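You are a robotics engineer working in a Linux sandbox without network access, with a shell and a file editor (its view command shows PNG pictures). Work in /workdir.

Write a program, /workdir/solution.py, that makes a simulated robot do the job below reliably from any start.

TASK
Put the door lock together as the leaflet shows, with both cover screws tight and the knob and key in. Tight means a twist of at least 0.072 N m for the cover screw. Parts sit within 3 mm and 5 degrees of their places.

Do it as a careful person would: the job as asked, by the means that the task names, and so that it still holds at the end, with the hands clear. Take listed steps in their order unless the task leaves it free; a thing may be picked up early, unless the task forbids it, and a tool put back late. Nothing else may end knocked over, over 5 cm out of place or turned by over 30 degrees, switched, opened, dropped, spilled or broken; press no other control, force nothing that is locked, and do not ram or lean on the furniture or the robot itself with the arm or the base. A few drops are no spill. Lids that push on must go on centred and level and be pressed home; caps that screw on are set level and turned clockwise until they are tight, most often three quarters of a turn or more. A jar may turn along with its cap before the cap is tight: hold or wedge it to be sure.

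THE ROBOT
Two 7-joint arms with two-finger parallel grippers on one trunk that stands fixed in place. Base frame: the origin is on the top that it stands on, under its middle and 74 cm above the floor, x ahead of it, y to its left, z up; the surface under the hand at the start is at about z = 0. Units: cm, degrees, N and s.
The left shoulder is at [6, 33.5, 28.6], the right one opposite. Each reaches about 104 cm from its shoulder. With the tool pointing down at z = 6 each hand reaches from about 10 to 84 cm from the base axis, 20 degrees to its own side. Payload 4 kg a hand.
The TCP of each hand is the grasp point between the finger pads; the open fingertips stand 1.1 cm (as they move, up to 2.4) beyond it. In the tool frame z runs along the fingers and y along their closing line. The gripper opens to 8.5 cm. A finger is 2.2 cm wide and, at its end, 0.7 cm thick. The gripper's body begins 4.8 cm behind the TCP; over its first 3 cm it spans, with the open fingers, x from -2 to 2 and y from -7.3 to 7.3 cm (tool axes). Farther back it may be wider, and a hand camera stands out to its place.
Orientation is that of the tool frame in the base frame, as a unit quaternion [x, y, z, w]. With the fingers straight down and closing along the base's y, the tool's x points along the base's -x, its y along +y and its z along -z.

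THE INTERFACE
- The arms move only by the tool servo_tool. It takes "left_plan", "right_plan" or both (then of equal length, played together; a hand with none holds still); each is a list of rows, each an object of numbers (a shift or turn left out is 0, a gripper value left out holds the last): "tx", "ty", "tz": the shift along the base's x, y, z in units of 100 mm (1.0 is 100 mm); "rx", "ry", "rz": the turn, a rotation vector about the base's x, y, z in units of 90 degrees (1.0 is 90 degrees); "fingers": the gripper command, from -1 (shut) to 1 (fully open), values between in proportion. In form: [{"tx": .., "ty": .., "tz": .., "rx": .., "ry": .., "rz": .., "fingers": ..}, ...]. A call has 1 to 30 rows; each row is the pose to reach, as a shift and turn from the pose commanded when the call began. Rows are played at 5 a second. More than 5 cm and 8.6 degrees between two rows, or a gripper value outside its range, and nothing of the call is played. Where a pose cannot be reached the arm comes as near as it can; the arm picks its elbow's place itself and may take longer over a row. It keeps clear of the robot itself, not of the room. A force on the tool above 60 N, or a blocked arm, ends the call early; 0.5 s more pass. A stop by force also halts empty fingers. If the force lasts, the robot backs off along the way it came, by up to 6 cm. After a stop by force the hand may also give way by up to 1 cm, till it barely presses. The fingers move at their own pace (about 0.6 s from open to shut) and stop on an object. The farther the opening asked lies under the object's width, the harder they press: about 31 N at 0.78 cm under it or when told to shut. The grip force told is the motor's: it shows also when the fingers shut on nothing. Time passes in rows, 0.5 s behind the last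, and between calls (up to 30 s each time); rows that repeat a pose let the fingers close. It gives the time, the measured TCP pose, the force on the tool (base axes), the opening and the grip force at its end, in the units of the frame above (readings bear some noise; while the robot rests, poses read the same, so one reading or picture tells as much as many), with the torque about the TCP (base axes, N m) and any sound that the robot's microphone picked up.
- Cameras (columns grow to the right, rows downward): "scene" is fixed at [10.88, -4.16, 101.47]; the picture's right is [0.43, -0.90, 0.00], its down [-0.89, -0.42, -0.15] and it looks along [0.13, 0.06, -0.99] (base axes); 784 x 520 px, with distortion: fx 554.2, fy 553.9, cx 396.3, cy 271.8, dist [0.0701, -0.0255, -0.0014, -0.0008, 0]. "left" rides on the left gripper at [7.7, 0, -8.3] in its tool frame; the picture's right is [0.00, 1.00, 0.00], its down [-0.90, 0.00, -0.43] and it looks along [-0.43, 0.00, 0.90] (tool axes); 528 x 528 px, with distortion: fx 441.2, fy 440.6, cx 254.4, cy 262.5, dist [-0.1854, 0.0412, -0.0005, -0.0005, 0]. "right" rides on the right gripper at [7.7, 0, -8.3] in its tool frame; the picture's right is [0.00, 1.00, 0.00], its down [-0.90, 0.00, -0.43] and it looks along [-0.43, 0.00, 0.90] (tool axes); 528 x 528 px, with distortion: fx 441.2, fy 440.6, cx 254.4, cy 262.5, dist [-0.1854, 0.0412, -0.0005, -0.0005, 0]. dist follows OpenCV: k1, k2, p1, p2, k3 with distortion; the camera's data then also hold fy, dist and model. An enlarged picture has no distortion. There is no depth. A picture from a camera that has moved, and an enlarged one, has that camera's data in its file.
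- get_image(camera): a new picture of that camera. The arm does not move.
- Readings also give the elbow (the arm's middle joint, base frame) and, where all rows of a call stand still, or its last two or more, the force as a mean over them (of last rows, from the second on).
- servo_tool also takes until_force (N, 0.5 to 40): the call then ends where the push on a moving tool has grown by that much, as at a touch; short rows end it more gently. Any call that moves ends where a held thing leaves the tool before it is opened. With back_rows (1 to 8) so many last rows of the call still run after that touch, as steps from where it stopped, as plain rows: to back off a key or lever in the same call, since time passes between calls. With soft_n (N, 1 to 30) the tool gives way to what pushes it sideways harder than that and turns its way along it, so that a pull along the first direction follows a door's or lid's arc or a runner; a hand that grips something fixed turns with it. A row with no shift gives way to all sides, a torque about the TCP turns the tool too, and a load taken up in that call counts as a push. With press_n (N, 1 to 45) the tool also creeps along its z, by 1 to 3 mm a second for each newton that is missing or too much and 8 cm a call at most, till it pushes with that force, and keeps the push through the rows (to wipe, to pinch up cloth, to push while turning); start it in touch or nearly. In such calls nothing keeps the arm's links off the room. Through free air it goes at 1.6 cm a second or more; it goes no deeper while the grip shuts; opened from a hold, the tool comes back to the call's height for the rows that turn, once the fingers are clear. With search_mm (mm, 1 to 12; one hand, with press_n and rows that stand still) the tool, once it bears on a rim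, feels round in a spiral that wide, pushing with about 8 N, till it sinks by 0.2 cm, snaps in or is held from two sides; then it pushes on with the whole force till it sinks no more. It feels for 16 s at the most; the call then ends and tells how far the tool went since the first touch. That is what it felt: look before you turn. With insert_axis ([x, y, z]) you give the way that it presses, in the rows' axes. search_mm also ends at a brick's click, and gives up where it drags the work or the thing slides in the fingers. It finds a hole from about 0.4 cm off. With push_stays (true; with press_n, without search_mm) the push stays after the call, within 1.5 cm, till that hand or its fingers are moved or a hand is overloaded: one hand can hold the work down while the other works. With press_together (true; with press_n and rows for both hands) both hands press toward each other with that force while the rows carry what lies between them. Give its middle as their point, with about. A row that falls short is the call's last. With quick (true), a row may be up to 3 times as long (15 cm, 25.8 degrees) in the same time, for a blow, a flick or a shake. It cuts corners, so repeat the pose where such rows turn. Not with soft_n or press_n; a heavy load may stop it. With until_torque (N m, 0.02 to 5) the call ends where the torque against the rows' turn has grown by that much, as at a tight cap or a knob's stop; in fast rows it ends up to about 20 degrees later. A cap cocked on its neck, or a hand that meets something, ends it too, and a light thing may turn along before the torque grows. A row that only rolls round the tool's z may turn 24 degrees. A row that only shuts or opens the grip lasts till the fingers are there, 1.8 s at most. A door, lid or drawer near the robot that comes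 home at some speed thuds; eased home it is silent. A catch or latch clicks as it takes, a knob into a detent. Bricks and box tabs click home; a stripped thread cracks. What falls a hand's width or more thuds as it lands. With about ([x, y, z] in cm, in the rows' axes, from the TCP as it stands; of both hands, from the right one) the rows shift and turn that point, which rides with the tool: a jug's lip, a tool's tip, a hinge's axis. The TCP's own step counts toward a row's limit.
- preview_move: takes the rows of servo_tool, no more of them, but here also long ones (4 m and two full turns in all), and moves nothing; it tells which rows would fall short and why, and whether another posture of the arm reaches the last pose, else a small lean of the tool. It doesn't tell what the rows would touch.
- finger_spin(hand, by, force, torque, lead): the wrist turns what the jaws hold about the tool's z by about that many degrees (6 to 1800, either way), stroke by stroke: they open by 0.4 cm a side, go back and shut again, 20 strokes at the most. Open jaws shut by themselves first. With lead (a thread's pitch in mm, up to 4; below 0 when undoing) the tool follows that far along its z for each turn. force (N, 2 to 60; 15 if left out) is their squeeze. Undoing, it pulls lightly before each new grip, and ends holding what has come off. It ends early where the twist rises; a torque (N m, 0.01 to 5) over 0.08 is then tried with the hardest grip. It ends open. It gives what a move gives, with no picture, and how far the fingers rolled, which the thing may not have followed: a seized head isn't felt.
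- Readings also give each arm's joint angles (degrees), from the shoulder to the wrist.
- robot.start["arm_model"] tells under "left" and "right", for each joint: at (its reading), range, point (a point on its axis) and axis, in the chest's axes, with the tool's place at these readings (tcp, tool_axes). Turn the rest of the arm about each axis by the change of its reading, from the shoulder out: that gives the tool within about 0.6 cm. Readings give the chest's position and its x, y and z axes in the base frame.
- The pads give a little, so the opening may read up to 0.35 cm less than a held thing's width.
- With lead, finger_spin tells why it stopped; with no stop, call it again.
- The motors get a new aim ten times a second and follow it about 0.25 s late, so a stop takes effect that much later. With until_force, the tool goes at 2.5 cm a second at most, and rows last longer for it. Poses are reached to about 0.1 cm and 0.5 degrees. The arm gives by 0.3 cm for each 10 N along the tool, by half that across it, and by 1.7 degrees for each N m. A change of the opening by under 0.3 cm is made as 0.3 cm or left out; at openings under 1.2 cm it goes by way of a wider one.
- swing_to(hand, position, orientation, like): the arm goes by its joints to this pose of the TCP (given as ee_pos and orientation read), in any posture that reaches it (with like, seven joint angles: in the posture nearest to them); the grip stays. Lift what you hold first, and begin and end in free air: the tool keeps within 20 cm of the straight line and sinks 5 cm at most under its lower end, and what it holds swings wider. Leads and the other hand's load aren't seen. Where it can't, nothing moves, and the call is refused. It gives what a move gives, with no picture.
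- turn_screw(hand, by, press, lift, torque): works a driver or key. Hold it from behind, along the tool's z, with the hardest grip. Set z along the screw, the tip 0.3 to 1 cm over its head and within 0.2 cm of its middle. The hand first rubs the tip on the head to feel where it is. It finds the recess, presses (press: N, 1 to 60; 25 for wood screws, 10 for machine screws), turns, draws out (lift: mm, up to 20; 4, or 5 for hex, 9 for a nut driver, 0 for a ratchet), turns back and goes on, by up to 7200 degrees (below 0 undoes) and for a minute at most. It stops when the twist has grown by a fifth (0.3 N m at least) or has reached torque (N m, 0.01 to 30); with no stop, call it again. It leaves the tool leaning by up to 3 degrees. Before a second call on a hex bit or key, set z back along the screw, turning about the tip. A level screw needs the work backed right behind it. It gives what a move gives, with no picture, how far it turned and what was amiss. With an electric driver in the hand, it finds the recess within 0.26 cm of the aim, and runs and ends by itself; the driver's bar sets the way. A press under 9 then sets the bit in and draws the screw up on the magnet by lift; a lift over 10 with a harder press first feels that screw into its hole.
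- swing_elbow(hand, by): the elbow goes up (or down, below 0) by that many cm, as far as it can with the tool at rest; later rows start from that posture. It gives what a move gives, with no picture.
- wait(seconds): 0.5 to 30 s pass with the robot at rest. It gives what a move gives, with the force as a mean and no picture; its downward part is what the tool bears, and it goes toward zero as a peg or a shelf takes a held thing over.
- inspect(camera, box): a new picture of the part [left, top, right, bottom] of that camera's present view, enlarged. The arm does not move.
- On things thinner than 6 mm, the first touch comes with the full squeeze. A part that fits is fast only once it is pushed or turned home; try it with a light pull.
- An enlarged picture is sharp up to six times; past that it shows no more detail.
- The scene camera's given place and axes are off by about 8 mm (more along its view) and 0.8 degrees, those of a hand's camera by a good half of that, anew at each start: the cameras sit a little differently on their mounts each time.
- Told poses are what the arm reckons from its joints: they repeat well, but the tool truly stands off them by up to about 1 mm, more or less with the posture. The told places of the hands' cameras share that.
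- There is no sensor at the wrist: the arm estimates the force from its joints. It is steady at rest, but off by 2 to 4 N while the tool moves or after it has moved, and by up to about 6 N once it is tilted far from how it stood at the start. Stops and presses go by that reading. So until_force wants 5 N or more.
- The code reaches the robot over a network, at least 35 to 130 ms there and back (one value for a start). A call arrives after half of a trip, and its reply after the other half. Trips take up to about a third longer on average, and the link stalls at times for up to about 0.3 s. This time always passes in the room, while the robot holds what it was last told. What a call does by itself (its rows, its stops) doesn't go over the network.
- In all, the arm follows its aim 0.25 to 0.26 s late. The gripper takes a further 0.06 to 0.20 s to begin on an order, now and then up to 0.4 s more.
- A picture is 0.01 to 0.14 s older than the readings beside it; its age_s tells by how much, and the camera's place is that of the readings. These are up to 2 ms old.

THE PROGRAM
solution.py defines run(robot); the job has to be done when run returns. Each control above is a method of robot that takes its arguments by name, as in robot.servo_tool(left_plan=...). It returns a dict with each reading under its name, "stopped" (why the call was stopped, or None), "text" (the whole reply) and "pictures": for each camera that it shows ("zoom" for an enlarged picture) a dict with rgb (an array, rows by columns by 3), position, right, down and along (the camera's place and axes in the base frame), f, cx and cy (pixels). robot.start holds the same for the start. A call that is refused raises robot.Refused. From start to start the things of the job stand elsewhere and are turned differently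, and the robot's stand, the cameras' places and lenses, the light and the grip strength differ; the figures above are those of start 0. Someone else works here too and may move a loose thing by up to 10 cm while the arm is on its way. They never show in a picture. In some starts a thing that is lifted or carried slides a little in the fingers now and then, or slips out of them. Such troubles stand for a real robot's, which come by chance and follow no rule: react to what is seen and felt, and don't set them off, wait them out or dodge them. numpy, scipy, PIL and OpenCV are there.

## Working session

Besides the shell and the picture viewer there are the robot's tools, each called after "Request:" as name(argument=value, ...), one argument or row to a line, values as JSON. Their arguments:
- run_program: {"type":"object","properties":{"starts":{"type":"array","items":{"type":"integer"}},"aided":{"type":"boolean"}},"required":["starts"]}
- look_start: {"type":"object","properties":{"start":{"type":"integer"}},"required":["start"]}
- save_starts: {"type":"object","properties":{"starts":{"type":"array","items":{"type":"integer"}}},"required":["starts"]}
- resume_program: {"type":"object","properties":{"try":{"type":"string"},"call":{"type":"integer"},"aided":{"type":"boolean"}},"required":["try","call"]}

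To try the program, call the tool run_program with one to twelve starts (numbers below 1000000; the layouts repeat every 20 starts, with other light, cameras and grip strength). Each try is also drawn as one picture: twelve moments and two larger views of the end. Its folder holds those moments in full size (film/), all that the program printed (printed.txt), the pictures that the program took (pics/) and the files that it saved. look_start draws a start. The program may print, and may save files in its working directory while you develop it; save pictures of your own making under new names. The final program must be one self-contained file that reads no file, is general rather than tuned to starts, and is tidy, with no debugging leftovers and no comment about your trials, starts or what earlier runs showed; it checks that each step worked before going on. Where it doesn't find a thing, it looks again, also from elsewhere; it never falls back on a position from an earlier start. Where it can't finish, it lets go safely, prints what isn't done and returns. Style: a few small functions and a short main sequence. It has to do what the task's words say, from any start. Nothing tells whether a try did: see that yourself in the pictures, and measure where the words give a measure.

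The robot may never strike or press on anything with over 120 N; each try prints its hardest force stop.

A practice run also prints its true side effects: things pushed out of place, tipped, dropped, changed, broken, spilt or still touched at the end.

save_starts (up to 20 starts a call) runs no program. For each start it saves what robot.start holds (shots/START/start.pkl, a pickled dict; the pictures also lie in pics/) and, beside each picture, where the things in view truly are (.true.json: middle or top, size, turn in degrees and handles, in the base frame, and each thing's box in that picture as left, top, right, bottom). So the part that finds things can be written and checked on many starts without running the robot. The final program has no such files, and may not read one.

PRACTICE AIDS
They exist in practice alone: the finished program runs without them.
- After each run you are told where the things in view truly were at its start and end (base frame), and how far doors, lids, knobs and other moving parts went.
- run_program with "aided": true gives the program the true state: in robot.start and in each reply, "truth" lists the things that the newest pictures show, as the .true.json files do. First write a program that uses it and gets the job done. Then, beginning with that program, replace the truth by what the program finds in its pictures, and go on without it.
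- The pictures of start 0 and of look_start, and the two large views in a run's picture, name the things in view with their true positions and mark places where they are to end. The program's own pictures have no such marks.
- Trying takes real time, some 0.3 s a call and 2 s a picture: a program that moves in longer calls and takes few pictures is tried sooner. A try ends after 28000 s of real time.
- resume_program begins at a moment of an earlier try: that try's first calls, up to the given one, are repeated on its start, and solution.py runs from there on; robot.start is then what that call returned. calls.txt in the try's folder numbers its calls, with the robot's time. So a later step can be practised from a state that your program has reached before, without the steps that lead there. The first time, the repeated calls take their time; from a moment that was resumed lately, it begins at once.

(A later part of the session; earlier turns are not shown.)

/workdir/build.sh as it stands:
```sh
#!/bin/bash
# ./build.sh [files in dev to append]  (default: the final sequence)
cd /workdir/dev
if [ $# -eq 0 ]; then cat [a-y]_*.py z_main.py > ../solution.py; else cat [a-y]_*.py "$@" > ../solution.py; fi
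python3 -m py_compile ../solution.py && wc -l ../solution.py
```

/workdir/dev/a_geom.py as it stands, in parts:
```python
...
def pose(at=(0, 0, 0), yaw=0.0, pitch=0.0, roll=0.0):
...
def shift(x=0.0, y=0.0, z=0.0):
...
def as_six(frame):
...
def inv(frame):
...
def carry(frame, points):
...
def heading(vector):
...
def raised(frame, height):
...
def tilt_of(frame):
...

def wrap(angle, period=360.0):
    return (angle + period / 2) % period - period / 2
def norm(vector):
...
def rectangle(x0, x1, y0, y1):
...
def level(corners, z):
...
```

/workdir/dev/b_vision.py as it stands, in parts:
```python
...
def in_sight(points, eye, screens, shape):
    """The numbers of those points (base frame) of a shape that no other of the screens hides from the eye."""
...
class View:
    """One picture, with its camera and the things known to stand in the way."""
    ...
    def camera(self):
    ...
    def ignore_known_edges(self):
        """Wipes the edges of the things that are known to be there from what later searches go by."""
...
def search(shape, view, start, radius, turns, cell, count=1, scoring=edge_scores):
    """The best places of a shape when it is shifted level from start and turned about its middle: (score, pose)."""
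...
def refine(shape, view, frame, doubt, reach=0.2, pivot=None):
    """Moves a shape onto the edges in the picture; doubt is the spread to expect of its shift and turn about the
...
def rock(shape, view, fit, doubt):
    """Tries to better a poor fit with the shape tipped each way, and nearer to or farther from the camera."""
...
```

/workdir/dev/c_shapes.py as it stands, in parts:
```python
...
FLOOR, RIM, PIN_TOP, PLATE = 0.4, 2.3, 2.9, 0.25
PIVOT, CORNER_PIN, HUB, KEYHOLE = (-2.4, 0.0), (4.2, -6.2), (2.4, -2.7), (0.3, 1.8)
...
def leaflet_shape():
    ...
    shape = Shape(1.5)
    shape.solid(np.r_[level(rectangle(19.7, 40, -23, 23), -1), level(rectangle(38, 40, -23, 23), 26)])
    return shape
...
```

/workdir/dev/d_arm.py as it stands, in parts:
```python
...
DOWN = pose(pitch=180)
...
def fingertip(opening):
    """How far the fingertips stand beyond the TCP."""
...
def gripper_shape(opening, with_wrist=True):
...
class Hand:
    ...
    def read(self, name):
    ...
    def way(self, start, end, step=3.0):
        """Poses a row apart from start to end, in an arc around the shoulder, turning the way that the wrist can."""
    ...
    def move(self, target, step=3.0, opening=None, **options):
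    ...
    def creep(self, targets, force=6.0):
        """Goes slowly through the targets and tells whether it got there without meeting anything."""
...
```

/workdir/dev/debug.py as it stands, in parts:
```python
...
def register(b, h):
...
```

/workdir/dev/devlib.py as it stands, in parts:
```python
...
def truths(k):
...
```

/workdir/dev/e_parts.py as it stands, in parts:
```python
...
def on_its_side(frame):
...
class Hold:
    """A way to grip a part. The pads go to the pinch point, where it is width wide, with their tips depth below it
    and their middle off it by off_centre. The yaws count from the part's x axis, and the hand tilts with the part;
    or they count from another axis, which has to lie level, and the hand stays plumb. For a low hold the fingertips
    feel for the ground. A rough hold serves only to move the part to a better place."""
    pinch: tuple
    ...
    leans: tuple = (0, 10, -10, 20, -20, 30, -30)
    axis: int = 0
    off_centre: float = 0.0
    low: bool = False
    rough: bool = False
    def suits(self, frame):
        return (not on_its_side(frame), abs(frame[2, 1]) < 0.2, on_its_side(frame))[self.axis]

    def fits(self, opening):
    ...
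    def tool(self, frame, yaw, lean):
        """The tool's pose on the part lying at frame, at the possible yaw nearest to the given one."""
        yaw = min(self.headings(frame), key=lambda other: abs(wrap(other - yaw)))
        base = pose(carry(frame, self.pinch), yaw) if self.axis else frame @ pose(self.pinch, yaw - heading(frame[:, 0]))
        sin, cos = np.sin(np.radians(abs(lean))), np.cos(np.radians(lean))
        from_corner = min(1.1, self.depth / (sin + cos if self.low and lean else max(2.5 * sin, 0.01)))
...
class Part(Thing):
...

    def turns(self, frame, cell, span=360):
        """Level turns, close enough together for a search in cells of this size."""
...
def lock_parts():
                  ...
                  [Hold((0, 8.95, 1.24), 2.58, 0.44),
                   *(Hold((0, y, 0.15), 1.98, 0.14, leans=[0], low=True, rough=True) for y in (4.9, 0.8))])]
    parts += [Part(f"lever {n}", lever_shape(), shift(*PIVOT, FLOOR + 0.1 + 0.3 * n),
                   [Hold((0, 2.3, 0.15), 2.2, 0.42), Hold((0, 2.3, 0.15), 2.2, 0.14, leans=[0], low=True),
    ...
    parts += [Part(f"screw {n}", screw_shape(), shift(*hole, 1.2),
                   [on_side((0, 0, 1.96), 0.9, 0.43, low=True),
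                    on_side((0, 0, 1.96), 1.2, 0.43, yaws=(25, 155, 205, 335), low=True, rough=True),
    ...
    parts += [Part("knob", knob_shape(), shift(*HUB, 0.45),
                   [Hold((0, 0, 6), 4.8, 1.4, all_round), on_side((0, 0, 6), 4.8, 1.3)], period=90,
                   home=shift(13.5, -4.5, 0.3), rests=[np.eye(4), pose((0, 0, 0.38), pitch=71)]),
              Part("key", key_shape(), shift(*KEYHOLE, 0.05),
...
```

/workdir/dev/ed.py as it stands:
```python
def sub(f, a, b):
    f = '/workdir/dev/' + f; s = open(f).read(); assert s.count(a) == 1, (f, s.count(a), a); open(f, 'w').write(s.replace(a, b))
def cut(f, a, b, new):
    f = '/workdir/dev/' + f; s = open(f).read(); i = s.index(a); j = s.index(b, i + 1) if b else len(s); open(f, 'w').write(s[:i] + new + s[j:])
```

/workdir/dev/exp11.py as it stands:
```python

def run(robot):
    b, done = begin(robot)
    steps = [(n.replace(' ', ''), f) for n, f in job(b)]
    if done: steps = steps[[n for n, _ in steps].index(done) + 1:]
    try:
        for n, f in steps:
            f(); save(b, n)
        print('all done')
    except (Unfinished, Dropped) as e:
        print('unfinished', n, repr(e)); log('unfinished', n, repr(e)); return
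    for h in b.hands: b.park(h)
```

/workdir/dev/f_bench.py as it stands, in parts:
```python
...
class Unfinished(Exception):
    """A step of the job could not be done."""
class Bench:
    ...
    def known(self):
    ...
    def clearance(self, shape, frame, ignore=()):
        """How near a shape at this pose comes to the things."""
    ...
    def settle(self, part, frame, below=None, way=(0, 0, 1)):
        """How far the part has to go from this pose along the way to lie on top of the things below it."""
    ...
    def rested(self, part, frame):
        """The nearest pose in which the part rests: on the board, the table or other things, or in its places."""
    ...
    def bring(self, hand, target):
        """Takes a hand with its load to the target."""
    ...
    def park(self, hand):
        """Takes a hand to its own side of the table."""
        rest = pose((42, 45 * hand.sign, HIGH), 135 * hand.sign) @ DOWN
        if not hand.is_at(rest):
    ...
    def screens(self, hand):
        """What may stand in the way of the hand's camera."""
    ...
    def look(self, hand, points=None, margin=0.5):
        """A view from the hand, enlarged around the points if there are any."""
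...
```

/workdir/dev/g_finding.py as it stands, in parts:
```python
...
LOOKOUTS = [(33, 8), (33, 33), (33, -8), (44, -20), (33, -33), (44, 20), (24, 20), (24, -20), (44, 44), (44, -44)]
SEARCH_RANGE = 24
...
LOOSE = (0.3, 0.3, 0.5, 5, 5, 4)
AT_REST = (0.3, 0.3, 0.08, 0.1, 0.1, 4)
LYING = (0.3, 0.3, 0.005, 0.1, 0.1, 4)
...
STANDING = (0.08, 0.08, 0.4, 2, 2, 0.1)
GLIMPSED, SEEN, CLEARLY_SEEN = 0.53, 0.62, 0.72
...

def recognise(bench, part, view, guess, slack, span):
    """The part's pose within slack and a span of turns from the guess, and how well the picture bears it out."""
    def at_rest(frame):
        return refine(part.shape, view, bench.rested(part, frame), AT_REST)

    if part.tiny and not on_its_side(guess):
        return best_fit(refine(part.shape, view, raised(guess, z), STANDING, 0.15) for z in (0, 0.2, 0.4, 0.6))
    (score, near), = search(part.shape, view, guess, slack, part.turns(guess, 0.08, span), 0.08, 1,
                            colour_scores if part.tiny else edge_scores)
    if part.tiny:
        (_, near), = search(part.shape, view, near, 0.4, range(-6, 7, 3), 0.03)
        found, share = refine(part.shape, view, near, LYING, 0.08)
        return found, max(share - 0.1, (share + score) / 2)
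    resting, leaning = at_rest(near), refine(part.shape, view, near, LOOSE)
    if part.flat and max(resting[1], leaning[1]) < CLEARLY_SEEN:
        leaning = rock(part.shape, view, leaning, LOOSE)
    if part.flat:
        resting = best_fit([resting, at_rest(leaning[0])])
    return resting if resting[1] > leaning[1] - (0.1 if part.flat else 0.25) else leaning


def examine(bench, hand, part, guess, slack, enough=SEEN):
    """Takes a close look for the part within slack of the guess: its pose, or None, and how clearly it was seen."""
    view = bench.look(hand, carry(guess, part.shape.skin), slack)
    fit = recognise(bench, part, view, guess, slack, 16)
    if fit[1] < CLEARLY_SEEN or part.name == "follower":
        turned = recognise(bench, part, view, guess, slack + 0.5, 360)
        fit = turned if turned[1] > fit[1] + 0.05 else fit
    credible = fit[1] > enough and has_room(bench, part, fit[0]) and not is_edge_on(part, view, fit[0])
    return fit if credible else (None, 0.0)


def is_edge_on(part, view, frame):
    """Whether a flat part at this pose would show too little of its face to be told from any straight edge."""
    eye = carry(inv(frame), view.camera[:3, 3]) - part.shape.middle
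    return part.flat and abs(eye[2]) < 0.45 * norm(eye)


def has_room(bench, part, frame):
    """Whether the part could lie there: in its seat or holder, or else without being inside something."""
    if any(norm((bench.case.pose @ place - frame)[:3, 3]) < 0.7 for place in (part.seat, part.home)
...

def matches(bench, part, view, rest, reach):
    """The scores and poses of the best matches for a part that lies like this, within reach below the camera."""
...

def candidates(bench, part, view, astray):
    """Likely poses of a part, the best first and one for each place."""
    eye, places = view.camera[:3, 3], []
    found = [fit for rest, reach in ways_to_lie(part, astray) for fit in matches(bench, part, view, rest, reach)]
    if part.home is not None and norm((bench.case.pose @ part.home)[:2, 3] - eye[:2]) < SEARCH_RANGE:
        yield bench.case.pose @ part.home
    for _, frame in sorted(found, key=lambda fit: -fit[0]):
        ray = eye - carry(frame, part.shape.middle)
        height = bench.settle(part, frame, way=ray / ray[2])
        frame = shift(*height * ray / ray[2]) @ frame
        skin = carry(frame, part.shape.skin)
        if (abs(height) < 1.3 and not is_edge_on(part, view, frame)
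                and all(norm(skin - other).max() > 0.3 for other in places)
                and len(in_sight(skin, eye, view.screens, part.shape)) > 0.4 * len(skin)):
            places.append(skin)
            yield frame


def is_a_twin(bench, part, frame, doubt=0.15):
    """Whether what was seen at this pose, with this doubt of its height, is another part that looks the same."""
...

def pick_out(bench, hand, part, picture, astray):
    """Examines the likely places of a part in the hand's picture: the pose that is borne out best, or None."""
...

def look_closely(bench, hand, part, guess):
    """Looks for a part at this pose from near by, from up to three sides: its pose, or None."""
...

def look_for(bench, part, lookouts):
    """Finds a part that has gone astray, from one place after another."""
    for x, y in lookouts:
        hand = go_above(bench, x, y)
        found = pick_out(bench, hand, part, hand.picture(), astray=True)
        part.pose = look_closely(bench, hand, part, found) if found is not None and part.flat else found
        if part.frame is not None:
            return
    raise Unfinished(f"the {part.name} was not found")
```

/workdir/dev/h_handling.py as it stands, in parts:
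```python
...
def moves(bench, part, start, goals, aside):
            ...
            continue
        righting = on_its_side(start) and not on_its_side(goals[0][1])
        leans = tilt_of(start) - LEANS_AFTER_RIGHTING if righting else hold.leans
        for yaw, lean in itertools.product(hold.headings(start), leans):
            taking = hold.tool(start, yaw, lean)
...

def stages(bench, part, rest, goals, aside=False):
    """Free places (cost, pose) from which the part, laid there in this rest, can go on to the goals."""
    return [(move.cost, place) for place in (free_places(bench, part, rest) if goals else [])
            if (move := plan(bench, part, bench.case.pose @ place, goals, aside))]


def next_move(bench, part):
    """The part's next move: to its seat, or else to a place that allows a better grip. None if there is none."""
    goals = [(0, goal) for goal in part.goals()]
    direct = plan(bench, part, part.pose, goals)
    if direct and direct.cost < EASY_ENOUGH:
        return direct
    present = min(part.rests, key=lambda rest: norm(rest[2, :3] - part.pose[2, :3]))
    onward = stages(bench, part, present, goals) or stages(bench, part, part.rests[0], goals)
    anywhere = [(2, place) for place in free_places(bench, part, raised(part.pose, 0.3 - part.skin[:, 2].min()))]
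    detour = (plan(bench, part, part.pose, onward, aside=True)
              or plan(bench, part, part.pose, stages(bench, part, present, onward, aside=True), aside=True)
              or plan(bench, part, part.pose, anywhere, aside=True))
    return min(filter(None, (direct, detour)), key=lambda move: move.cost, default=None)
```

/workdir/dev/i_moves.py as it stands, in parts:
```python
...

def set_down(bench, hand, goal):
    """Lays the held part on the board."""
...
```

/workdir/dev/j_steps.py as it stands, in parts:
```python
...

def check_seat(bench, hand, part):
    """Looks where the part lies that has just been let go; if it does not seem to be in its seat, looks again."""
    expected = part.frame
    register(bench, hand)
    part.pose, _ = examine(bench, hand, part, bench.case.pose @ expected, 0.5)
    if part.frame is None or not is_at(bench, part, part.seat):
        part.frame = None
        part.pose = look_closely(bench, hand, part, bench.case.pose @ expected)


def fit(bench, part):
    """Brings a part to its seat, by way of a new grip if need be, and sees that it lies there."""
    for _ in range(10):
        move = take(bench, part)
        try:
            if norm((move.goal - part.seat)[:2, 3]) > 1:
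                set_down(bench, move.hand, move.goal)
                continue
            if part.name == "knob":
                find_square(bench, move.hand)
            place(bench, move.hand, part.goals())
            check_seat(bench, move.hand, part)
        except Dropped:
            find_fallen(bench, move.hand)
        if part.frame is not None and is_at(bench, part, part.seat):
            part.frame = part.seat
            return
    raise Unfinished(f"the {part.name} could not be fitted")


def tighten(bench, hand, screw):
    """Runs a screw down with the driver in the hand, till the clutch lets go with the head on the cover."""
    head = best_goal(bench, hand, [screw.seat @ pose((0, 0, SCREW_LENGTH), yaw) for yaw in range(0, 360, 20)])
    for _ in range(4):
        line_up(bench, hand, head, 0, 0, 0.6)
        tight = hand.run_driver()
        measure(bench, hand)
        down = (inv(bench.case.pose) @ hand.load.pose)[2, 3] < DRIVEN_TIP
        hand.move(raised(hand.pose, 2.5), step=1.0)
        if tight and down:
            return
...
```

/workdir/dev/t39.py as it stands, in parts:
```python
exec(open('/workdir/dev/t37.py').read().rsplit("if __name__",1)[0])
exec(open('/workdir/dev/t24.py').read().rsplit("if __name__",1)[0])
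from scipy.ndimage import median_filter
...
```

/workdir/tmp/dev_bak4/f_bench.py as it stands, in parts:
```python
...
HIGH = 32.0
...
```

View /workdir/tmp/m.png

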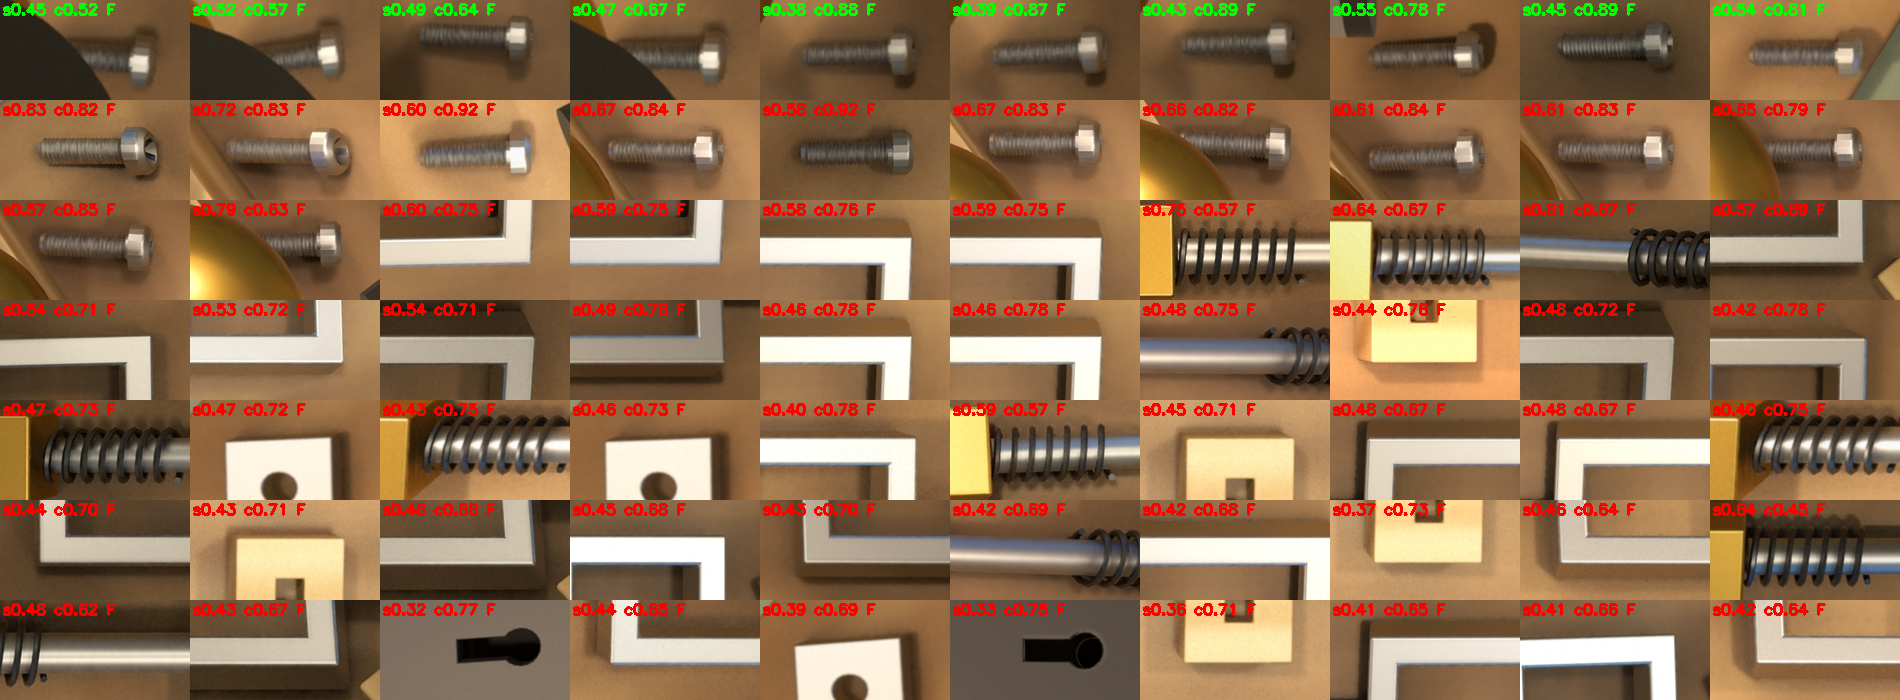

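```bash
cd /workdir && cp -r dev tmp/dev_bak5 && grep -n "bolt" runs/036_start11/log.txt | cut -c1-170 | head -20; grep -n -B2 -A12 "DROPPED" runs/036_start11/log.txt | cut -c1-170 | head -30
```

```text
1:[39] examine dead bolt l 0.24 (66: 0.53) 0.42 13.99 25.82 0.00 | 0.0 0.0 115.5 NO
2:[40] examine dead bolt l 0.28 (66: 0.62) 0.36 18.73 0.36 0.20 | 12.0 -0.5 -4.5 NO
17:[59] examine dead bolt l 0.24 (33: 0.96) 0.86 -15.32 19.27 -0.36 | -0.2 0.6 -69.5 0.96
30:[76] PLAN dead bolt -15.32 19.27 -0.36 | -0.2 0.6 -69.5 -> [-2.4  0. ] right hold 0 [200.5   0.    4.2   1.3]
31:[80] examine dead bolt r 0.52 (3: 0.93) 0.77 -15.35 19.34 -0.05 | -0.6 0.2 -69.6 0.93
32:[82] examine dead bolt r 0.83 (3: 0.89) 0.78 -15.24 19.39 0.11 | -0.1 0.0 -69.4 0.83
37:[87] DROPPED dead bolt -2.35 -0.06 4.64 | -0.3 -0.3 0.1 w 0.0 None
39:[95] examine dead bolt r 0.49 (33: 0.73) 0.26 -1.65 1.17 0.71 | -0.5 -17.7 1.2 0.73
40:[95] PLAN dead bolt -1.65 1.17 0.71 | -0.5 -17.7 1.2 -> [-2.4  0. ] left hold 0 [ 91.4 -10.    4.2   1.1]
41:[103] examine dead bolt l 0.36 (66: 0.60) 0.35 -1.52 1.03 0.74 | 2.8 -18.2 2.9 0.60
42:[105] examine dead bolt l 0.21 (66: 0.58) 0.19 -1.53 1.03 0.60 | 3.1 -21.1 2.1 0.58
57:[127] examine dead bolt l 0.62 (66: 0.63) 0.62 -2.39 -0.08 0.45 | 0.0 -0.0 -0.4 0.62
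58:[127] ===== deadbolt t 222.7
35-[85] pick True w [8.52, 2.6]
36-[87]   STOP servo_tool stopped in row 14 (right hand): the held thing left the tool; the commanded pose is now th
37:[87] DROPPED dead bolt -2.35 -0.06 4.64 | -0.3 -0.3 0.1 w 0.0 None
38-[94]  reg 0.79 0.78 -0.01 -0.01 -0.02 | -0.0 -0.0 0.0
39-[95] examine dead bolt r 0.49 (33: 0.73) 0.26 -1.65 1.17 0.71 | -0.5 -17.7 1.2 0.73
40-[95] PLAN dead bolt -1.65 1.17 0.71 | -0.5 -17.7 1.2 -> [-2.4  0. ] left hold 0 [ 91.4 -10.    4.2   1.1]
41-[103] examine dead bolt l 0.36 (66: 0.60) 0.35 -1.52 1.03 0.74 | 2.8 -18.2 2.9 0.60
42-[105] examine dead bolt l 0.21 (66: 0.58) 0.19 -1.53 1.03 0.60 | 3.1 -21.1 2.1 0.58
43-[107] creep 2.75 True left [ 0.05 -0.03 -0.05] F [-1.1 -0.7 -1.2]
44-[108] shut 2.64 37.7
45-[108] pick True w [2.64, 8.48]
46-[111]  reg 0.79 0.80 0.02 0.01 -0.01 | -0.0 0.0 -0.0
47-[112] measure 0.23 (56: 0.48) 0.37 hand 0.21 0.47 -1.09 | 5.1 -10.2 -0.2  off 0.14 0.43 3.01 | 5.0 -10.3 -0.6 w 2.64
48-[115]  reg 0.81 0.81 0.03 -0.03 0.01 | -0.0 0.0 -0.0
49-[116] measure 0.51 (56: 0.55) 0.39 hand 0.06 -0.06 0.06 | -0.2 0.0 0.5  off 0.05 -0.03 4.13 | -0.1 0.2 0.8 w 2.64
```

```bash
cd /workdir && cat dev/t10.py | head -30; cat vf.py | head -50
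```

```text
exec(open('/workdir/dev/devlib.py').read())
import time
def layout(k):
    T=truths(k); b=Bench(FakeRobot(k)); key=[t for t in T if t['name']=='door key'][0]['centre']
    b.lay_out(shift(round(key[0]-13.7),round((key[1]-4)*2)/2,1)); n=1
    for t in T:
        nm={'dead bolt':'dead bolt','spring latch':'latch','latch follower':'follower','door knob':'knob','cover screw':'screw'}.get(t['name'])
        if not nm: continue
        if nm=='screw': nm=f'screw {n}'; n+=1
        p=b.parts[nm]; R=pose(yaw=t['yaw']+90)@p.rests[0]; c=np.array(t['centre'])
        p.pose=shift(*(c-carry(R,p.shape.middle)))@R
        if nm!='dead bolt': p.pose=p.rested(p.pose,1.0)
        elif t['tilt']>2: p.pose=raised(p.pose,.5)
    return b
if __name__=='__main__':
  for k in range(20):
    b=layout(k); o=[]; t=time.time()
    for p in b.parts.values():
        if p.frame is None: continue
        try:
            h,yaw,lean,w=plan(b,p,p.seats()); T=p.grip(p.pose,yaw,lean)
            o.append(f"{p.name[:2]}:{h.side[0]}{lean or ''}{'!' if w<p.width+1 else ''}/{effort(h,T):.2f}".replace('/0.70','').replace('/0.','/'))
        except Unfinished: o.append(p.name[:3]+':NONE')
        p.frame=p.seat
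    print(k,' '.join(o),round(time.time()-t))
"""python3 vf.py cols width [-n] [-a] files...: best fits drawn on the saved views -> tmp/m.png"""
exec(open('/workdir/dev/devlib.py').read())
from mont import montage
SH={**{n:p.shape for n,p in lock_parts().items()},'case':case_shape(),'board':board_shape(),'stand':stand_shape(),'leaflet':leaflet_shape()}
def loadfit(f,shading=None):
    d=load(f); pic=d['pic']; pic['rgb']=cv2.imdecode(pic['png'],1); side=0 if d.get('side','')=='left' else 1
    w=d.get('w') or min(d['opening'])
    scr=[(gripper_shape(round(w,1),False) if n=='fingers' else SH[n],p,m) for n,p,m in d['screens']]
    tiny=any(n and 'screw' in n for n,*_ in d['fits'])
    return View(pic,d['mount'],scr),d
if __name__=='__main__':
    ims=[]; a=sys.argv[3:]
    for f in [x for x in a if x[0]!='-']:
        v,d=loadfit(f); best={}
        for n,st,F,s in d['fits']:
            if n and s>best.get(n,(0,-1))[1]: best[n]=(F,s)
        im=overlay(v,[] if '-n' in a else [(SH[n],F) for n,(F,s) in best.items()],2)
        cv2.putText(im,f.split('/')[-1][:-4]+' '+' '.join(f'{s:.2f}' for F,s in best.values()),(5,40),0,1.3,(0,255,255),3); ims.append(im)
    montage(ims,'tmp/m.png',int(sys.argv[1]),int(sys.argv[2]))
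```

```bash
cd /workdir && cat > /tmp/e2.py <<'EOF'
exec(open('/workdir/dev/ed.py').read())
# ---- parts
sub('e_parts.py','''    or they count from another axis, which has to lie level, and the hand stays plumb. For a low hold the fingertips
    feel for the ground. A rough hold serves only to move the part to a better place."""''',
'''    or they count from another axis, which has to lie level, and the hand stays plumb. roll is how far the part lies
    turned over about its x axis. For a low hold the fingertips feel for the ground. A rough hold serves only to move
    the part to a better place."""''')
sub('e_parts.py','''    axis: int = 0
''','''    axis: int = 0
    roll: float = 0.0
''')
sub('e_parts.py','''        return (not on_its_side(frame), abs(frame[2, 1]) < 0.2, on_its_side(frame))[self.axis]
''','''        return (not on_its_side(frame @ pose(roll=-self.roll)), abs(frame[2, 1]) < 0.2, on_its_side(frame))[self.axis]
''')
sub('e_parts.py','''        base = pose(carry(frame, self.pinch), yaw) if self.axis else frame @ pose(self.pinch, yaw - heading(frame[:, 0]))
''','''        base = (pose(carry(frame, self.pinch), yaw) if self.axis
                else frame @ pose(self.pinch, roll=-self.roll) @ pose(yaw=yaw - heading(frame[:, 0])))
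''')
sub('e_parts.py','''leans=[0], low=True, rough=True) for y in (4.9, 0.8))])]
''','''leans=[0], low=True, rough=True) for y in (4.9, 0.8)),
                   Hold((0, 6.8, 0.84), 2.58, 0.6, along, axis=1, rough=True),
                   Hold((0, 7.6, 0.84), 2.58, 0.3, roll=180, rough=True),
                   Hold((0, 7.4, 1.9), 2.58, 0.6, roll=-90, rough=True)],
                  rests=[np.eye(4), pose((0, 0, 1.68), pitch=180), pose((0, 0, 1.29), pitch=90),
                         pose((0, 0, 1.29), pitch=-90), pose((0, 0, 9.2), roll=-90)])]
''')
sub('e_parts.py','''                   [on_side((0, 0, 1.96), 0.9, 0.43, low=True),''','''                   [on_side((0, 0, 2.06), 0.9, 0.44, low=True),''')
sub('e_parts.py','''                   [Hold((0, 0, 6), 4.8, 1.4, all_round), on_side((0, 0, 6), 4.8, 1.3)], period=90,
''','''                   [Hold((0, 0, 6), 4.8, 1.4, all_round, leans=(-10, -20, -30, 0)),
                    on_side((0, 0, 6), 4.8, 1.3)], period=90,
''')
sub('e_parts.py','''    def turns(self''','''    def nearest_rest(self, frame):
        return min(self.rests, key=lambda rest: tipped(rest, frame))

    def turns(self''')
sub('a_geom.py','''def wrap(angle''','''def tipped(frame, other):
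    """The angle by which a thing is tipped over between two poses."""
    return tilt_of(other @ inv(frame))


def wrap(angle''')
# ---- bench
sub('f_bench.py','rest = pose((42, 45 * hand.sign, HIGH), 135 * hand.sign) @ DOWN','rest = pose((26, 64 * hand.sign, HIGH), 170 * hand.sign) @ DOWN')
sub('c_shapes.py','rectangle(19.7, 40, -23, 23), -1), level(rectangle(38, 40','rectangle(20.2, 40, -23, 23), -1), level(rectangle(38.5, 40')
# ---- finding
cut('g_finding.py','def recognise(','def matches(','''def recognise(bench, part, view, guess, slack, span):
    """Poses of the part within slack and a span of turns from the guess: each with how well the picture bears it
    out, and with a handicap if it is not a pose at rest."""
    def at_rest(frame):
        return *refine(part.shape, view, bench.rested(part, frame), AT_REST), 0

    if part.tiny and not on_its_side(guess):
        return [(*refine(part.shape, view, raised(guess, z), STANDING, 0.15), 0) for z in (0, 0.2, 0.4, 0.6)]
    (_, near), = search(part.shape, view, guess, slack, part.turns(guess, 0.08, span), 0.08, 1,
                        colour_scores if part.tiny else edge_scores)
    if part.tiny:
        (_, near), = search(part.shape, view, near, 0.4, range(-6, 7, 3), 0.03)
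        found, share = refine(part.shape, view, near, LYING, 0.08)
        (score, _), = search(part.shape, view, found, 0.08, [0], 0.08, 1, colour_scores)
        return [(found, max(share - 0.1, (share + score) / 2), 0)]
    resting, leaning = at_rest(near), refine(part.shape, view, near, LOOSE)
    if not part.flat:
        return [resting, (*leaning, 0.25)]
    if max(resting[1], leaning[1]) < CLEARLY_SEEN:
        leaning = rock(part.shape, view, leaning, LOOSE)
    return [resting, at_rest(leaning[0]), (*leaning, 0.1)]


def examine(bench, hand, part, guess, slack, enough=SEEN):
    """Takes a close look for the part within slack of the guess: its pose, or None, and how clearly it was seen."""
    view = bench.look(hand, carry(guess, part.shape.skin), slack)
    fits = recognise(bench, part, view, guess, slack, 16)
    share, others = max(share - handicap for _, share, handicap in fits), []
    if share < CLEARLY_SEEN or part.name == "follower":
        others += recognise(bench, part, view, guess, slack + 0.5, 360)
    if part.name == "dead bolt" and 0.4 < share < 0.8:
        for roll in (90, 180, 270):
            rolled = guess @ pose(part.shape.middle, pitch=roll) @ shift(*-part.shape.middle)
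            others += recognise(bench, part, view, rolled, slack + 0.5, 30)
    fits += [(found, share, handicap + 0.05) for found, share, handicap in others]
    for found, share, _ in sorted(fits, key=lambda fit: fit[2] - fit[1]):
        if share > enough and has_room(bench, part, found) and not is_edge_on(part, view, found):
            return found, share
    return None, 0.0


def is_edge_on(part, view, frame):
    """Whether a flat part that leans like this would show too little of its face to be told from any straight edge."""
    eye = carry(inv(frame), view.camera[:3, 3]) - part.shape.middle
    return part.flat and abs(eye[2]) < 0.45 * norm(eye) and tipped(part.nearest_rest(frame), frame) > 6


def has_room(bench, part, frame):
    """Whether the part could lie there: in its seat or holder, or else without being inside something."""
    if any(norm((bench.case.pose @ place - frame)[:3, 3]) < 0.7 for place in (part.seat, part.home)
           if place is not None):
        return True
    doubtful = [part, bench.leaflet, bench.board, *(other for other in bench.parts.values() if other.tiny)]
    return (bench.clearance(part.shape, frame, doubtful) > (-0.2 if part.tiny else -0.4)
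            and bench.settle(part, frame, [bench.board]) < 0.7)


''')
cut('g_finding.py','def candidates(','def is_a_twin(','''def candidates(bench, part, view, astray):
    """Likely poses of a part, the best first and one for each place."""
    eye, places = view.camera[:3, 3], []
    found = [fit for rest, reach in ways_to_lie(part, astray) for fit in matches(bench, part, view, rest, reach)]
    if part.home is not None and norm((bench.case.pose @ part.home)[:2, 3] - eye[:2]) < SEARCH_RANGE:
        yield bench.case.pose @ part.home
    for _, frame in sorted(found, key=lambda fit: -fit[0]):
        ray = eye - carry(frame, part.shape.middle)
        height = bench.settle(part, frame, None if astray else [bench.board], ray / ray[2])
        frame = shift(*height * ray / ray[2]) @ frame
        skin = carry(frame, part.shape.skin)
        if (abs(height) < 1.3 and not is_edge_on(part, view, frame) and (astray or has_room(bench, part, frame))
                and all(norm(skin - other).max() > 0.3 for other in places)
                and len(in_sight(skin, eye, view.screens, part.shape)) > 0.4 * len(skin)):
            places.append(skin)
            yield frame


''')
cut('g_finding.py','def pick_out(','def look_closely(','''def sightings(bench, hand, part, picture, astray):
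    """Examines the likely places of a part in the hand's picture: poses and how clearly it was seen, the best first."""
    seen, view = [], View(picture, hand.mount, bench.screens(hand))
    view.ignore_known_edges()
    for guess in itertools.islice(candidates(bench, part, view, astray), 8 if astray or part.tiny else 4):
        found, share = examine(bench, hand, part, guess, 0.8)
        if found is not None and not is_a_twin(bench, part, found, 1.0):
            seen.append((found, share))
            if share > (0.85 if astray and part.flat else CLEARLY_SEEN):
                break
    return sorted(seen, key=lambda sighting: -sighting[1])


def survey(bench):
    """Looks over the table from one place after another till all parts are found, or no place is left."""
    for x, y in LOOKOUTS:
        if all(part.frame is not None for part in bench.parts.values()):
            return
        hand, unseen = go_above(bench, x, y), []
        picture = hand.picture()
        for part in sorted(bench.parts.values(), key=lambda part: part.tiny):
            if part.tiny and part.frame is not None and not has_room(bench, part, part.pose):
                part.frame = None
            if part.frame is None and not (part.tiny and any(other.tiny for other in unseen)):
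                part.pose = next((found for found, _ in sightings(bench, hand, part, picture, astray=False)), None)
                unseen += [part] * (part.frame is None)


''')
cut('g_finding.py','def look_for(',None,'''def look_for(bench, part, lookouts):
    """Finds a part that has gone astray, from one place after another. What is in doubt gets a close look, or two."""
    refuted = []
    for x, y in lookouts:
        hand = go_above(bench, x, y)
        for found, share in sightings(bench, hand, part, hand.picture(), astray=True)[:3]:
            middle = carry(found, part.shape.middle)
            if sum(norm(middle - other) < 1 for other in refuted) < 2:
                sure = share > CLEARLY_SEEN and not part.flat
                part.pose = found if sure else look_closely(bench, hand, part, found)
                if part.frame is not None:
                    return
                refuted.append(middle)
    raise Unfinished(f"the {part.name} was not found")
''')
# ---- handling
sub('h_handling.py','''        righting = on_its_side(start) and not on_its_side(goals[0][1])
        leans = tilt_of(start) - LEANS_AFTER_RIGHTING if righting else hold.leans
''','''        turn = tipped(start, goals[0][1])
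        leans = turn - LEANS_AFTER_RIGHTING if turn > 40 else hold.leans
''')
cut('h_handling.py','def stages(',None,'''def stages(bench, part, rest, goals, aside=False):
    """The best free places (cost, pose) from which the part, laid there in this rest, can go on to the goals."""
    places = [(move.cost, place) for place in (free_places(bench, part, rest) if goals else [])
              if (move := plan(bench, part, bench.case.pose @ place, goals, aside))]
    return sorted(places, key=lambda stage: stage[0])[:24]


def detours(bench, part, goals):
    """Lists of places to lay the part down on: one more move from the goals, two more moves, or just free."""
    present = part.nearest_rest(part.pose)
    onward = stages(bench, part, present, goals) or stages(bench, part, part.rests[0], goals)
    yield onward
    for rest in [present] + [rest for rest in part.rests[-1:] if rest is not present]:
        yield stages(bench, part, rest, onward, aside=True)
    yield [(2, place) for place in free_places(bench, part, raised(part.pose, 0.3 - part.skin[:, 2].min()))]


def next_move(bench, part):
    """The part's next move: to its seat, or else to a place that allows a better grip. None if there is none."""
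    goals = [(0, goal) for goal in part.goals()]
    direct = plan(bench, part, part.pose, goals)
    if direct and direct.cost < EASY_ENOUGH:
        return direct
    detour = next(filter(None, (plan(bench, part, part.pose, places, aside=True)
                                for places in detours(bench, part, goals))), None)
    return min(filter(None, (direct, detour)), key=lambda move: move.cost, default=None)
''')
EOF
python3 /tmp/e2.py && ./build.sh debug.py exp11.py
```

```text
1844 ../solution.py
```

```bash
cd /workdir && cat > /tmp/e3.py <<'EOF'
exec(open('/workdir/dev/ed.py').read())
cut('i_moves.py','def set_down(',None,'''def entry_height(bench, part, goal, x=0.0, y=0.0, lowest=0.0):
    """How high over a goal, at this offset, the part is clear of everything."""
    return next((height for height in np.arange(lowest + 0.3, 9, 0.1)
                 if bench.clearance(part.shape, bench.case.pose @ shift(x, y, height) @ goal, [part]) > 0.2), 9)


def set_down(bench, hand, goal):
    """Lays the held part down where no fit is needed."""
    part = hand.load
    entry = entry_height(bench, part, goal)
    bench.bring(hand, tool_for(bench, hand, goal, 0, 0, entry + 1.2))
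    hand.creep([tool_for(bench, hand, goal, 0, 0, -0.3 if hand.hold.rough else -0.05)])
    let_go(bench, hand, hand.opening + ROOM_TO_GRIP, entry + 5.5)
    part.pose = bench.rested(part, part.pose)


def place(bench, hand, goals):
    """Brings the held part to one of the goals and lets go."""
    part = hand.load
    goal, (x, y, lowest) = best_goal(bench, hand, goals), [*part.way_in, (0, 0, 0)][0]
    entry = entry_height(bench, part, goal, x, y, lowest)
    for radius in (0.12, 0.2, 0.09, 0.16):
        line_up(bench, hand, goal, x, y, entry)
        room = bench.clearance(gripper_shape(round(hand.opening, 1)), tool_for(bench, hand, goal), [part])
        if part.tiny and room < -0.1:
            raise Unfinished(f"the {part.name} sits too deep in the fingers")
        aim = raised(goal, max(0.0, 0.1 - room)) if part.tiny else goal
        lower(bench, hand, aim, radius)
        measure(bench, hand)
        if is_at(bench, part, aim) and height_over(bench, hand, aim) < (0.15 if part.hides_lock or part.tiny else 0.25):
            let_go(bench, hand, hand.hold.width + ROOM_TO_LET_GO, entry + 4)
            part.pose = bench.rested(part, part.pose)
            return
        hand.move(raised(hand.pose, entry - height_over(bench, hand, goal)), step=0.5)
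    raise Unfinished(f"the {part.name} does not go in")
''')
cut('j_steps.py','def check_seat(','def tighten(','''def check_seat(bench, hand, part):
    """Looks where the part lies that has just been let go; if it is not clearly in its seat, looks again."""
    expected = part.frame
    register(bench, hand)
    part.pose, share = examine(bench, hand, part, bench.case.pose @ expected, 0.5)
    if share < SEEN or not is_at(bench, part, part.seat):
        part.frame = None
        part.pose = look_closely(bench, hand, part, bench.case.pose @ expected)


def deliver(bench, move):
    """Brings the held part to its seat. If it does not go in, it is laid back, to be taken in another way."""
    hand, part = move.hand, move.hand.load
    origin, grip = inv(bench.case.pose) @ part.pose, hand.pose
    try:
        if part.name == "knob":
            find_square(bench, hand)
        place(bench, hand, part.goals())
        check_seat(bench, hand, part)
    except Unfinished:
        part.missed.append((hand, move.hold, grip))
        set_down(bench, hand, origin)


def fit(bench, part):
    """Brings a part to its seat, by way of a new grip if need be, and sees that it lies there."""
    for _ in range(10):
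        move = take(bench, part)
        try:
            if norm((move.goal - part.seat)[:2, 3]) > 1:
                set_down(bench, move.hand, move.goal)
            else:
                deliver(bench, move)
        except Dropped:
            find_fallen(bench, move.hand)
        if part.frame is not None and is_at(bench, part, part.seat):
            part.frame = part.seat
            return
    raise Unfinished(f"the {part.name} could not be fitted")


''')
EOF
python3 /tmp/e3.py && ./build.sh debug.py exp11.py && cat > dev/t41.py <<'EOF'
exec(open('/workdir/dev/t24.py').read().rsplit("if __name__",1)[0])
b=restore('runs/036_start11/state_findingtheparts.pkl'); p=b.parts['dead bolt']
for name,F in (('flip seat',shift(*PIVOT,FLOOR)@p.rests[1]),('flip board',pose((-4,14,0),30)@p.rests[1]),('side',pose((-4,14,0),100)@p.rests[2]),('side2 case',pose((-2,0,.4),10)@p.rests[3])):
    p.frame=F; print(name)
    for i in range(5):
        t=time.time(); m=next_move(b,p)
        if not m: print('  NONE',round(time.time()-t)); break
        T0=m.tool(p.pose); T1=b.case.pose@m.goal@inv(p.pose)@T0
        g=gripper_shape(round(m.hold.width,1))
        print('  ',m.hand.side,[id(x) for x in p.holds].index(id(m.hold)),np.round([m.yaw,m.lean,m.opening,m.cost],1),'goal',as_six(m.goal).round(0),'room %.2f %.2f'%(b.clearance(g,T0,[p]),b.clearance(g,T1,[p])),'tip in part',carry(inv(p.pose)@T0,[(1.1,0,fingertip(2.58)),(-1.1,0,fingertip(2.58))]).round(1).tolist(),round(time.time()-t))
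        p.frame=m.goal
        if norm((m.goal-p.seat)[:3,3])<.1: break
b=restore('runs/036_start5/state_cover.pkl')
for n in ('screw 1','screw 2'):
    p=b.parts[n]
    for i in range(4):
        m=next_move(b,p); T0=m.tool(p.pose); T1=b.case.pose@m.goal@inv(p.pose)@T0; g=gripper_shape(0.9)
        print(n,m.hand.side,np.round([m.yaw,m.lean,m.opening,m.cost],1),as_six(m.goal).round(0),'room %.2f %.2f'%(b.clearance(g,T0,[p]),b.clearance(g,T1,[p])),carry(inv(p.pose)@T0,[(1.1,0,fingertip(.9)),(-1.1,0,fingertip(.9))]).round(2).tolist())
        p.frame=m.goal
        if norm((m.goal-p.seat)[:2,3])<.1: break
    p.frame=p.seat
b=restore('runs/036_start4/state_cover.pkl'); show(b,'screw 1'); show(b,'screw 2')
EOF
python3 dev/t41.py
```

```text
1865 ../solution.py
flip seat
  NONE 13
flip board
   right 4 [-60.   50.    3.5   6.6] goal [ -5.  23.   9. -69. -69.  69.] room 0.10 0.07 tip in part [[0.0, 9.1, -0.5], [0.0, 7.7, 1.1]] 7
   right 5 [180.   63.    4.2   3.1] goal [-3. 11.  0.  0.  0. 45.] room 0.47 0.32 tip in part [[0.0, 6.0, 0.3], [0.0, 8.0, 1.3]] 3
   left 0 [135.  -20.    4.2   1.2] goal [-2.  0.  0.  0.  0.  0.] room 0.80 0.20 tip in part [[-0.0, 8.6, 0.8], [0.0, 10.6, 1.6]] 0
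side
   right 3 [10.  57.   4.2  5.3] goal [ -5.  23.   9. -69. -69.  69.] room 0.69 0.80 tip in part [[-1.2, 8.4, 0.8], [0.6, 7.2, 0.8]] 32
   right 5 [180.   63.    4.2   3.1] goal [-3. 11.  0.  0.  0. 45.] room 0.47 0.32 tip in part [[0.0, 6.0, 0.3], [0.0, 8.0, 1.3]] 3
   left 0 [135.  -20.    4.2   1.2] goal [-2.  0.  0.  0.  0.  0.] room 0.80 0.20 tip in part [[-0.0, 8.6, 0.8], [0.0, 10.6, 1.6]] 0
side2 case
  NONE 29
screw 1 left [164.   42.7   2.5   1.7] [ 0.  4.  2.  0.  0. 80.] room -0.02 0.11 [[-1.25, 0.0, 0.61], [0.44, -0.0, 2.02]]Traceback (most recent call last):
  File "/workdir/dev/t41.py", line 17, in <module>
    m=next_move(b,p); T0=m.tool(p.pose); T1=b.case.pose@m.goal@inv(p.pose)@T0; g=gripper_shape(0.9)
                         ^^^^^^
AttributeError: 'NoneType' object has no attribute 'tool'
```

```bash
cd /workdir && cat > /tmp/e4.py <<'EOF'
exec(open('/workdir/dev/ed.py').read())
sub('e_parts.py','''                   Hold((0, 6.8, 0.84), 2.58, 0.6, along, axis=1, rough=True),
                   Hold((0, 7.6, 0.84), 2.58, 0.3, roll=180, rough=True),
''','''                   *(Hold((0, y, 0.84), 2.58, depth, along, axis=1, rough=True) for y, depth in ((6.8, 0.6), (8.95, 0))),
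                   Hold((0, 8.95, 0.44), 2.58, 0.44, roll=180, rough=True),
''')
EOF
python3 /tmp/e4.py; ./build.sh debug.py exp11.py; grep "screw" runs/036_start5/log.txt | grep -v NO | cut -c1-150 | head; grep "PLAN screw" runs/035_start5/log.txt | cut -c1-170; python3 - <<'EOF'
exec(open('/workdir/dev/t24.py').read().rsplit("if __name__",1)[0])
b=restore('runs/036_start5/state_cover.pkl'); print(as_six(b.parts['screw 2'].frame).round(1), b.case.pose[:3,3], [ (t['centre'],t['yaw']) for t in truths(5) if t['name']=='cover screw'])
EOF
```

```text
1865 ../solution.py
[73] examine screw 1 r 0.74 6.03 -23.23 0.16 | -110.5 15.6 125.6 0.79
[85] examine screw 2 r 0.53 0.53 15.72 -15.95 0.16 | 90.5 41.8 -102.9 0.69
[272] PLAN screw 1 6.03 -23.23 0.16 | -110.5 15.6 125.6 -> [0.  4.5] left hold 0 [164.   42.7   2.5   1.7]
[277] examine screw 1 l 0.73 5.88 -23.19 0.16 | -110.2 16.0 125.3 0.80
[279] examine screw 1 l 0.68 5.81 -23.24 0.16 | -109.7 16.7 124.8 0.75
[427] unfinished screw1 Unfinished('the screw 1 does not go in')
[273] PLAN screw 1 6.03 -23.14 0.16 | -110.7 15.2 125.8 -> [0.  4.5] left hold 0 [164.5  42.7   2.5   1.6]
[  15.7  -16.     0.2   90.5   41.8 -102.9] [34.09026168 -6.48802108  1.09760559] [([48.7, -23.2, 1.3], -14.0), ([38.9, -29.3, 1.3], -79.0)]
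```

```bash
cd /workdir && cat > /tmp/t.py <<'EOF'
exec(open('/workdir/dev/t24.py').read().rsplit("if __name__",1)[0])
b=restore('runs/036_start5/state_cover.pkl'); p=b.parts['screw 2']; b.parts['screw 1'].frame=b.parts['screw 1'].seat
show(b,'screw 2')
goals=[(0,g) for g in p.goals()]
print(tilt_of(p.pose), heading(p.pose[:,2]), [len(x) for x in detours(b,p,goals)])
for pl in detours(b,p,goals):
    O=list(moves(b,p,p.pose,pl,True)); seen={}
    for m,t,s in O:
        k=(m.hand.side,[id(x) for x in p.holds].index(id(m.hold)),round(m.yaw),round(m.lean))
        if k not in seen: seen[k]=(round(room_at(b,p,m.hold,t,m.hold.width+.9),2),round(room_at(b,p,m.hold,t,m.hold.width-.3),2),round(room_at(b,p,m.hold,s,m.hold.width+.45),2))
    print(len(O),[(k,tuple(map(float,v))) for k,v in seen.items() if v[0]>0][:6]); break
EOF
python3 /tmp/t.py
```

```text
 screw 2 [ 15.7 -16. ] None 108.0
82.64177011714366 -130.34826452161485 [24, 24, 40]
2316 []
```

```bash
cd /workdir && cat > /tmp/t.py <<'EOF'
exec(open('/workdir/dev/t24.py').read().rsplit("if __name__",1)[0])
b=restore('runs/036_start5/state_cover.pkl'); p=b.parts['screw 2']
print({n:as_six(q.frame).round(1).tolist() for n,q in b.parts.items() if n in('knob','driver','screw 2')})
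for t in b.known():
    if t is not p: 
        o=[x for x in b.things if x is not t]; c=b.clearance(p.shape,raised(p.pose,.3),o)
        if c<2: print(t.name,c)
print([ (t['name'],t['centre']) for t in truths(5) if 'knob' in t['name']])
EOF
python3 /tmp/t.py; python3 vf.py 2 600 runs/036_start5/fits/085_ex0.pkl runs/036_start5/fits/073_ex0.pkl
```

```text
{'screw 2': [15.7, -16.0, 0.2, 90.5, 41.8, -102.9], 'knob': [15.2, -12.3, -0.1, -0.0, 0.0, 8.2], 'driver': [13.0, -25.0, 0.6, 0.0, 0.0, 0.0]}
board 0.29035617314138806
[('door knob', [49.0, -18.8, 4.8])]
```

View /workdir/tmp/m.png

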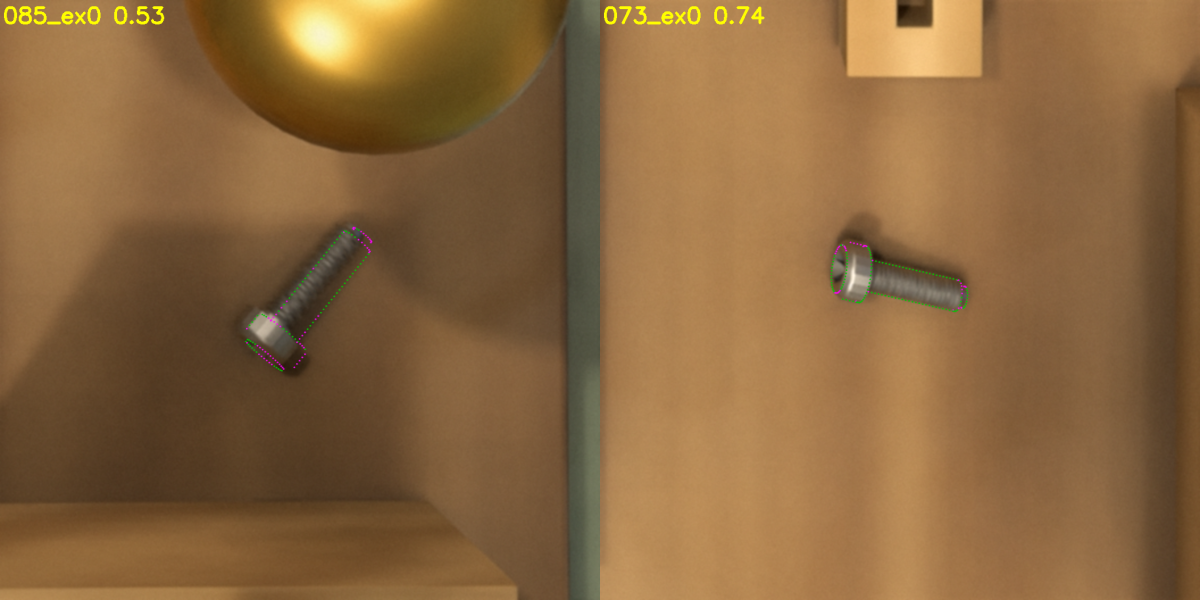

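```bash
cd /workdir && cat > /tmp/t.py <<'EOF'
exec(open('/workdir/dev/t24.py').read().rsplit("if __name__",1)[0])
import os
for f in sorted(glob.glob('runs/03*_start5/state_findingtheparts.pkl')):
    b=restore(f); print(f,[as_six(b.parts[n].frame).round(1).tolist() for n in ('screw 1','screw 2','knob') if b.parts[n].frame is not None])
EOF
python3 /tmp/t.py; grep -h "PLAN screw 2" runs/03*_start5/log.txt | cut -c1-170
```

```text
runs/030_start5/state_findingtheparts.pkl [[6.0, -23.2, 0.2, -110.2, 16.0, 125.3], [15.6, -15.7, 0.2, 89.3, 43.2, -101.4], [15.2, -12.2, -0.1, -0.0, 0.0, 0.1]]
runs/033_start5/state_findingtheparts.pkl [[6.0, -23.2, 0.2, -110.0, 16.4, 124.9], [15.7, -15.9, 0.2, 92.3, 39.9, -104.9], [15.1, -12.2, -0.1, -0.0, 0.0, 0.1]]
runs/035_start5/state_findingtheparts.pkl [[6.0, -23.1, 0.2, -110.7, 15.2, 125.8], [15.7, -15.9, 0.2, 90.3, 42.1, -102.6], [15.2, -12.2, -0.2, -0.0, 0.0, 0.2]]
runs/036_start5/state_findingtheparts.pkl [[6.0, -23.2, 0.2, -110.5, 15.6, 125.6], [15.7, -16.0, 0.2, 90.5, 41.8, -102.9], [15.2, -12.3, -0.1, -0.0, 0.0, 8.2]]
[304] PLAN screw 2 15.55 -15.73 0.21 | 89.3 43.2 -101.4 -> NONE
[310] PLAN screw 2 15.99 -15.95 0.24 | 92.8 39.2 -105.5 -> NONE
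[313] PLAN screw 2 15.74 -15.73 0.23 | 90.8 41.4 -103.2 -> NONE
[316] PLAN screw 2 15.87 -15.88 0.23 | 93.5 38.5 -106.3 -> NONE
[319] PLAN screw 2 15.72 -15.73 0.23 | 90.8 41.4 -103.2 -> NONE
[322] PLAN screw 2 15.73 -15.71 0.23 | 90.9 41.3 -103.3 -> NONE
```

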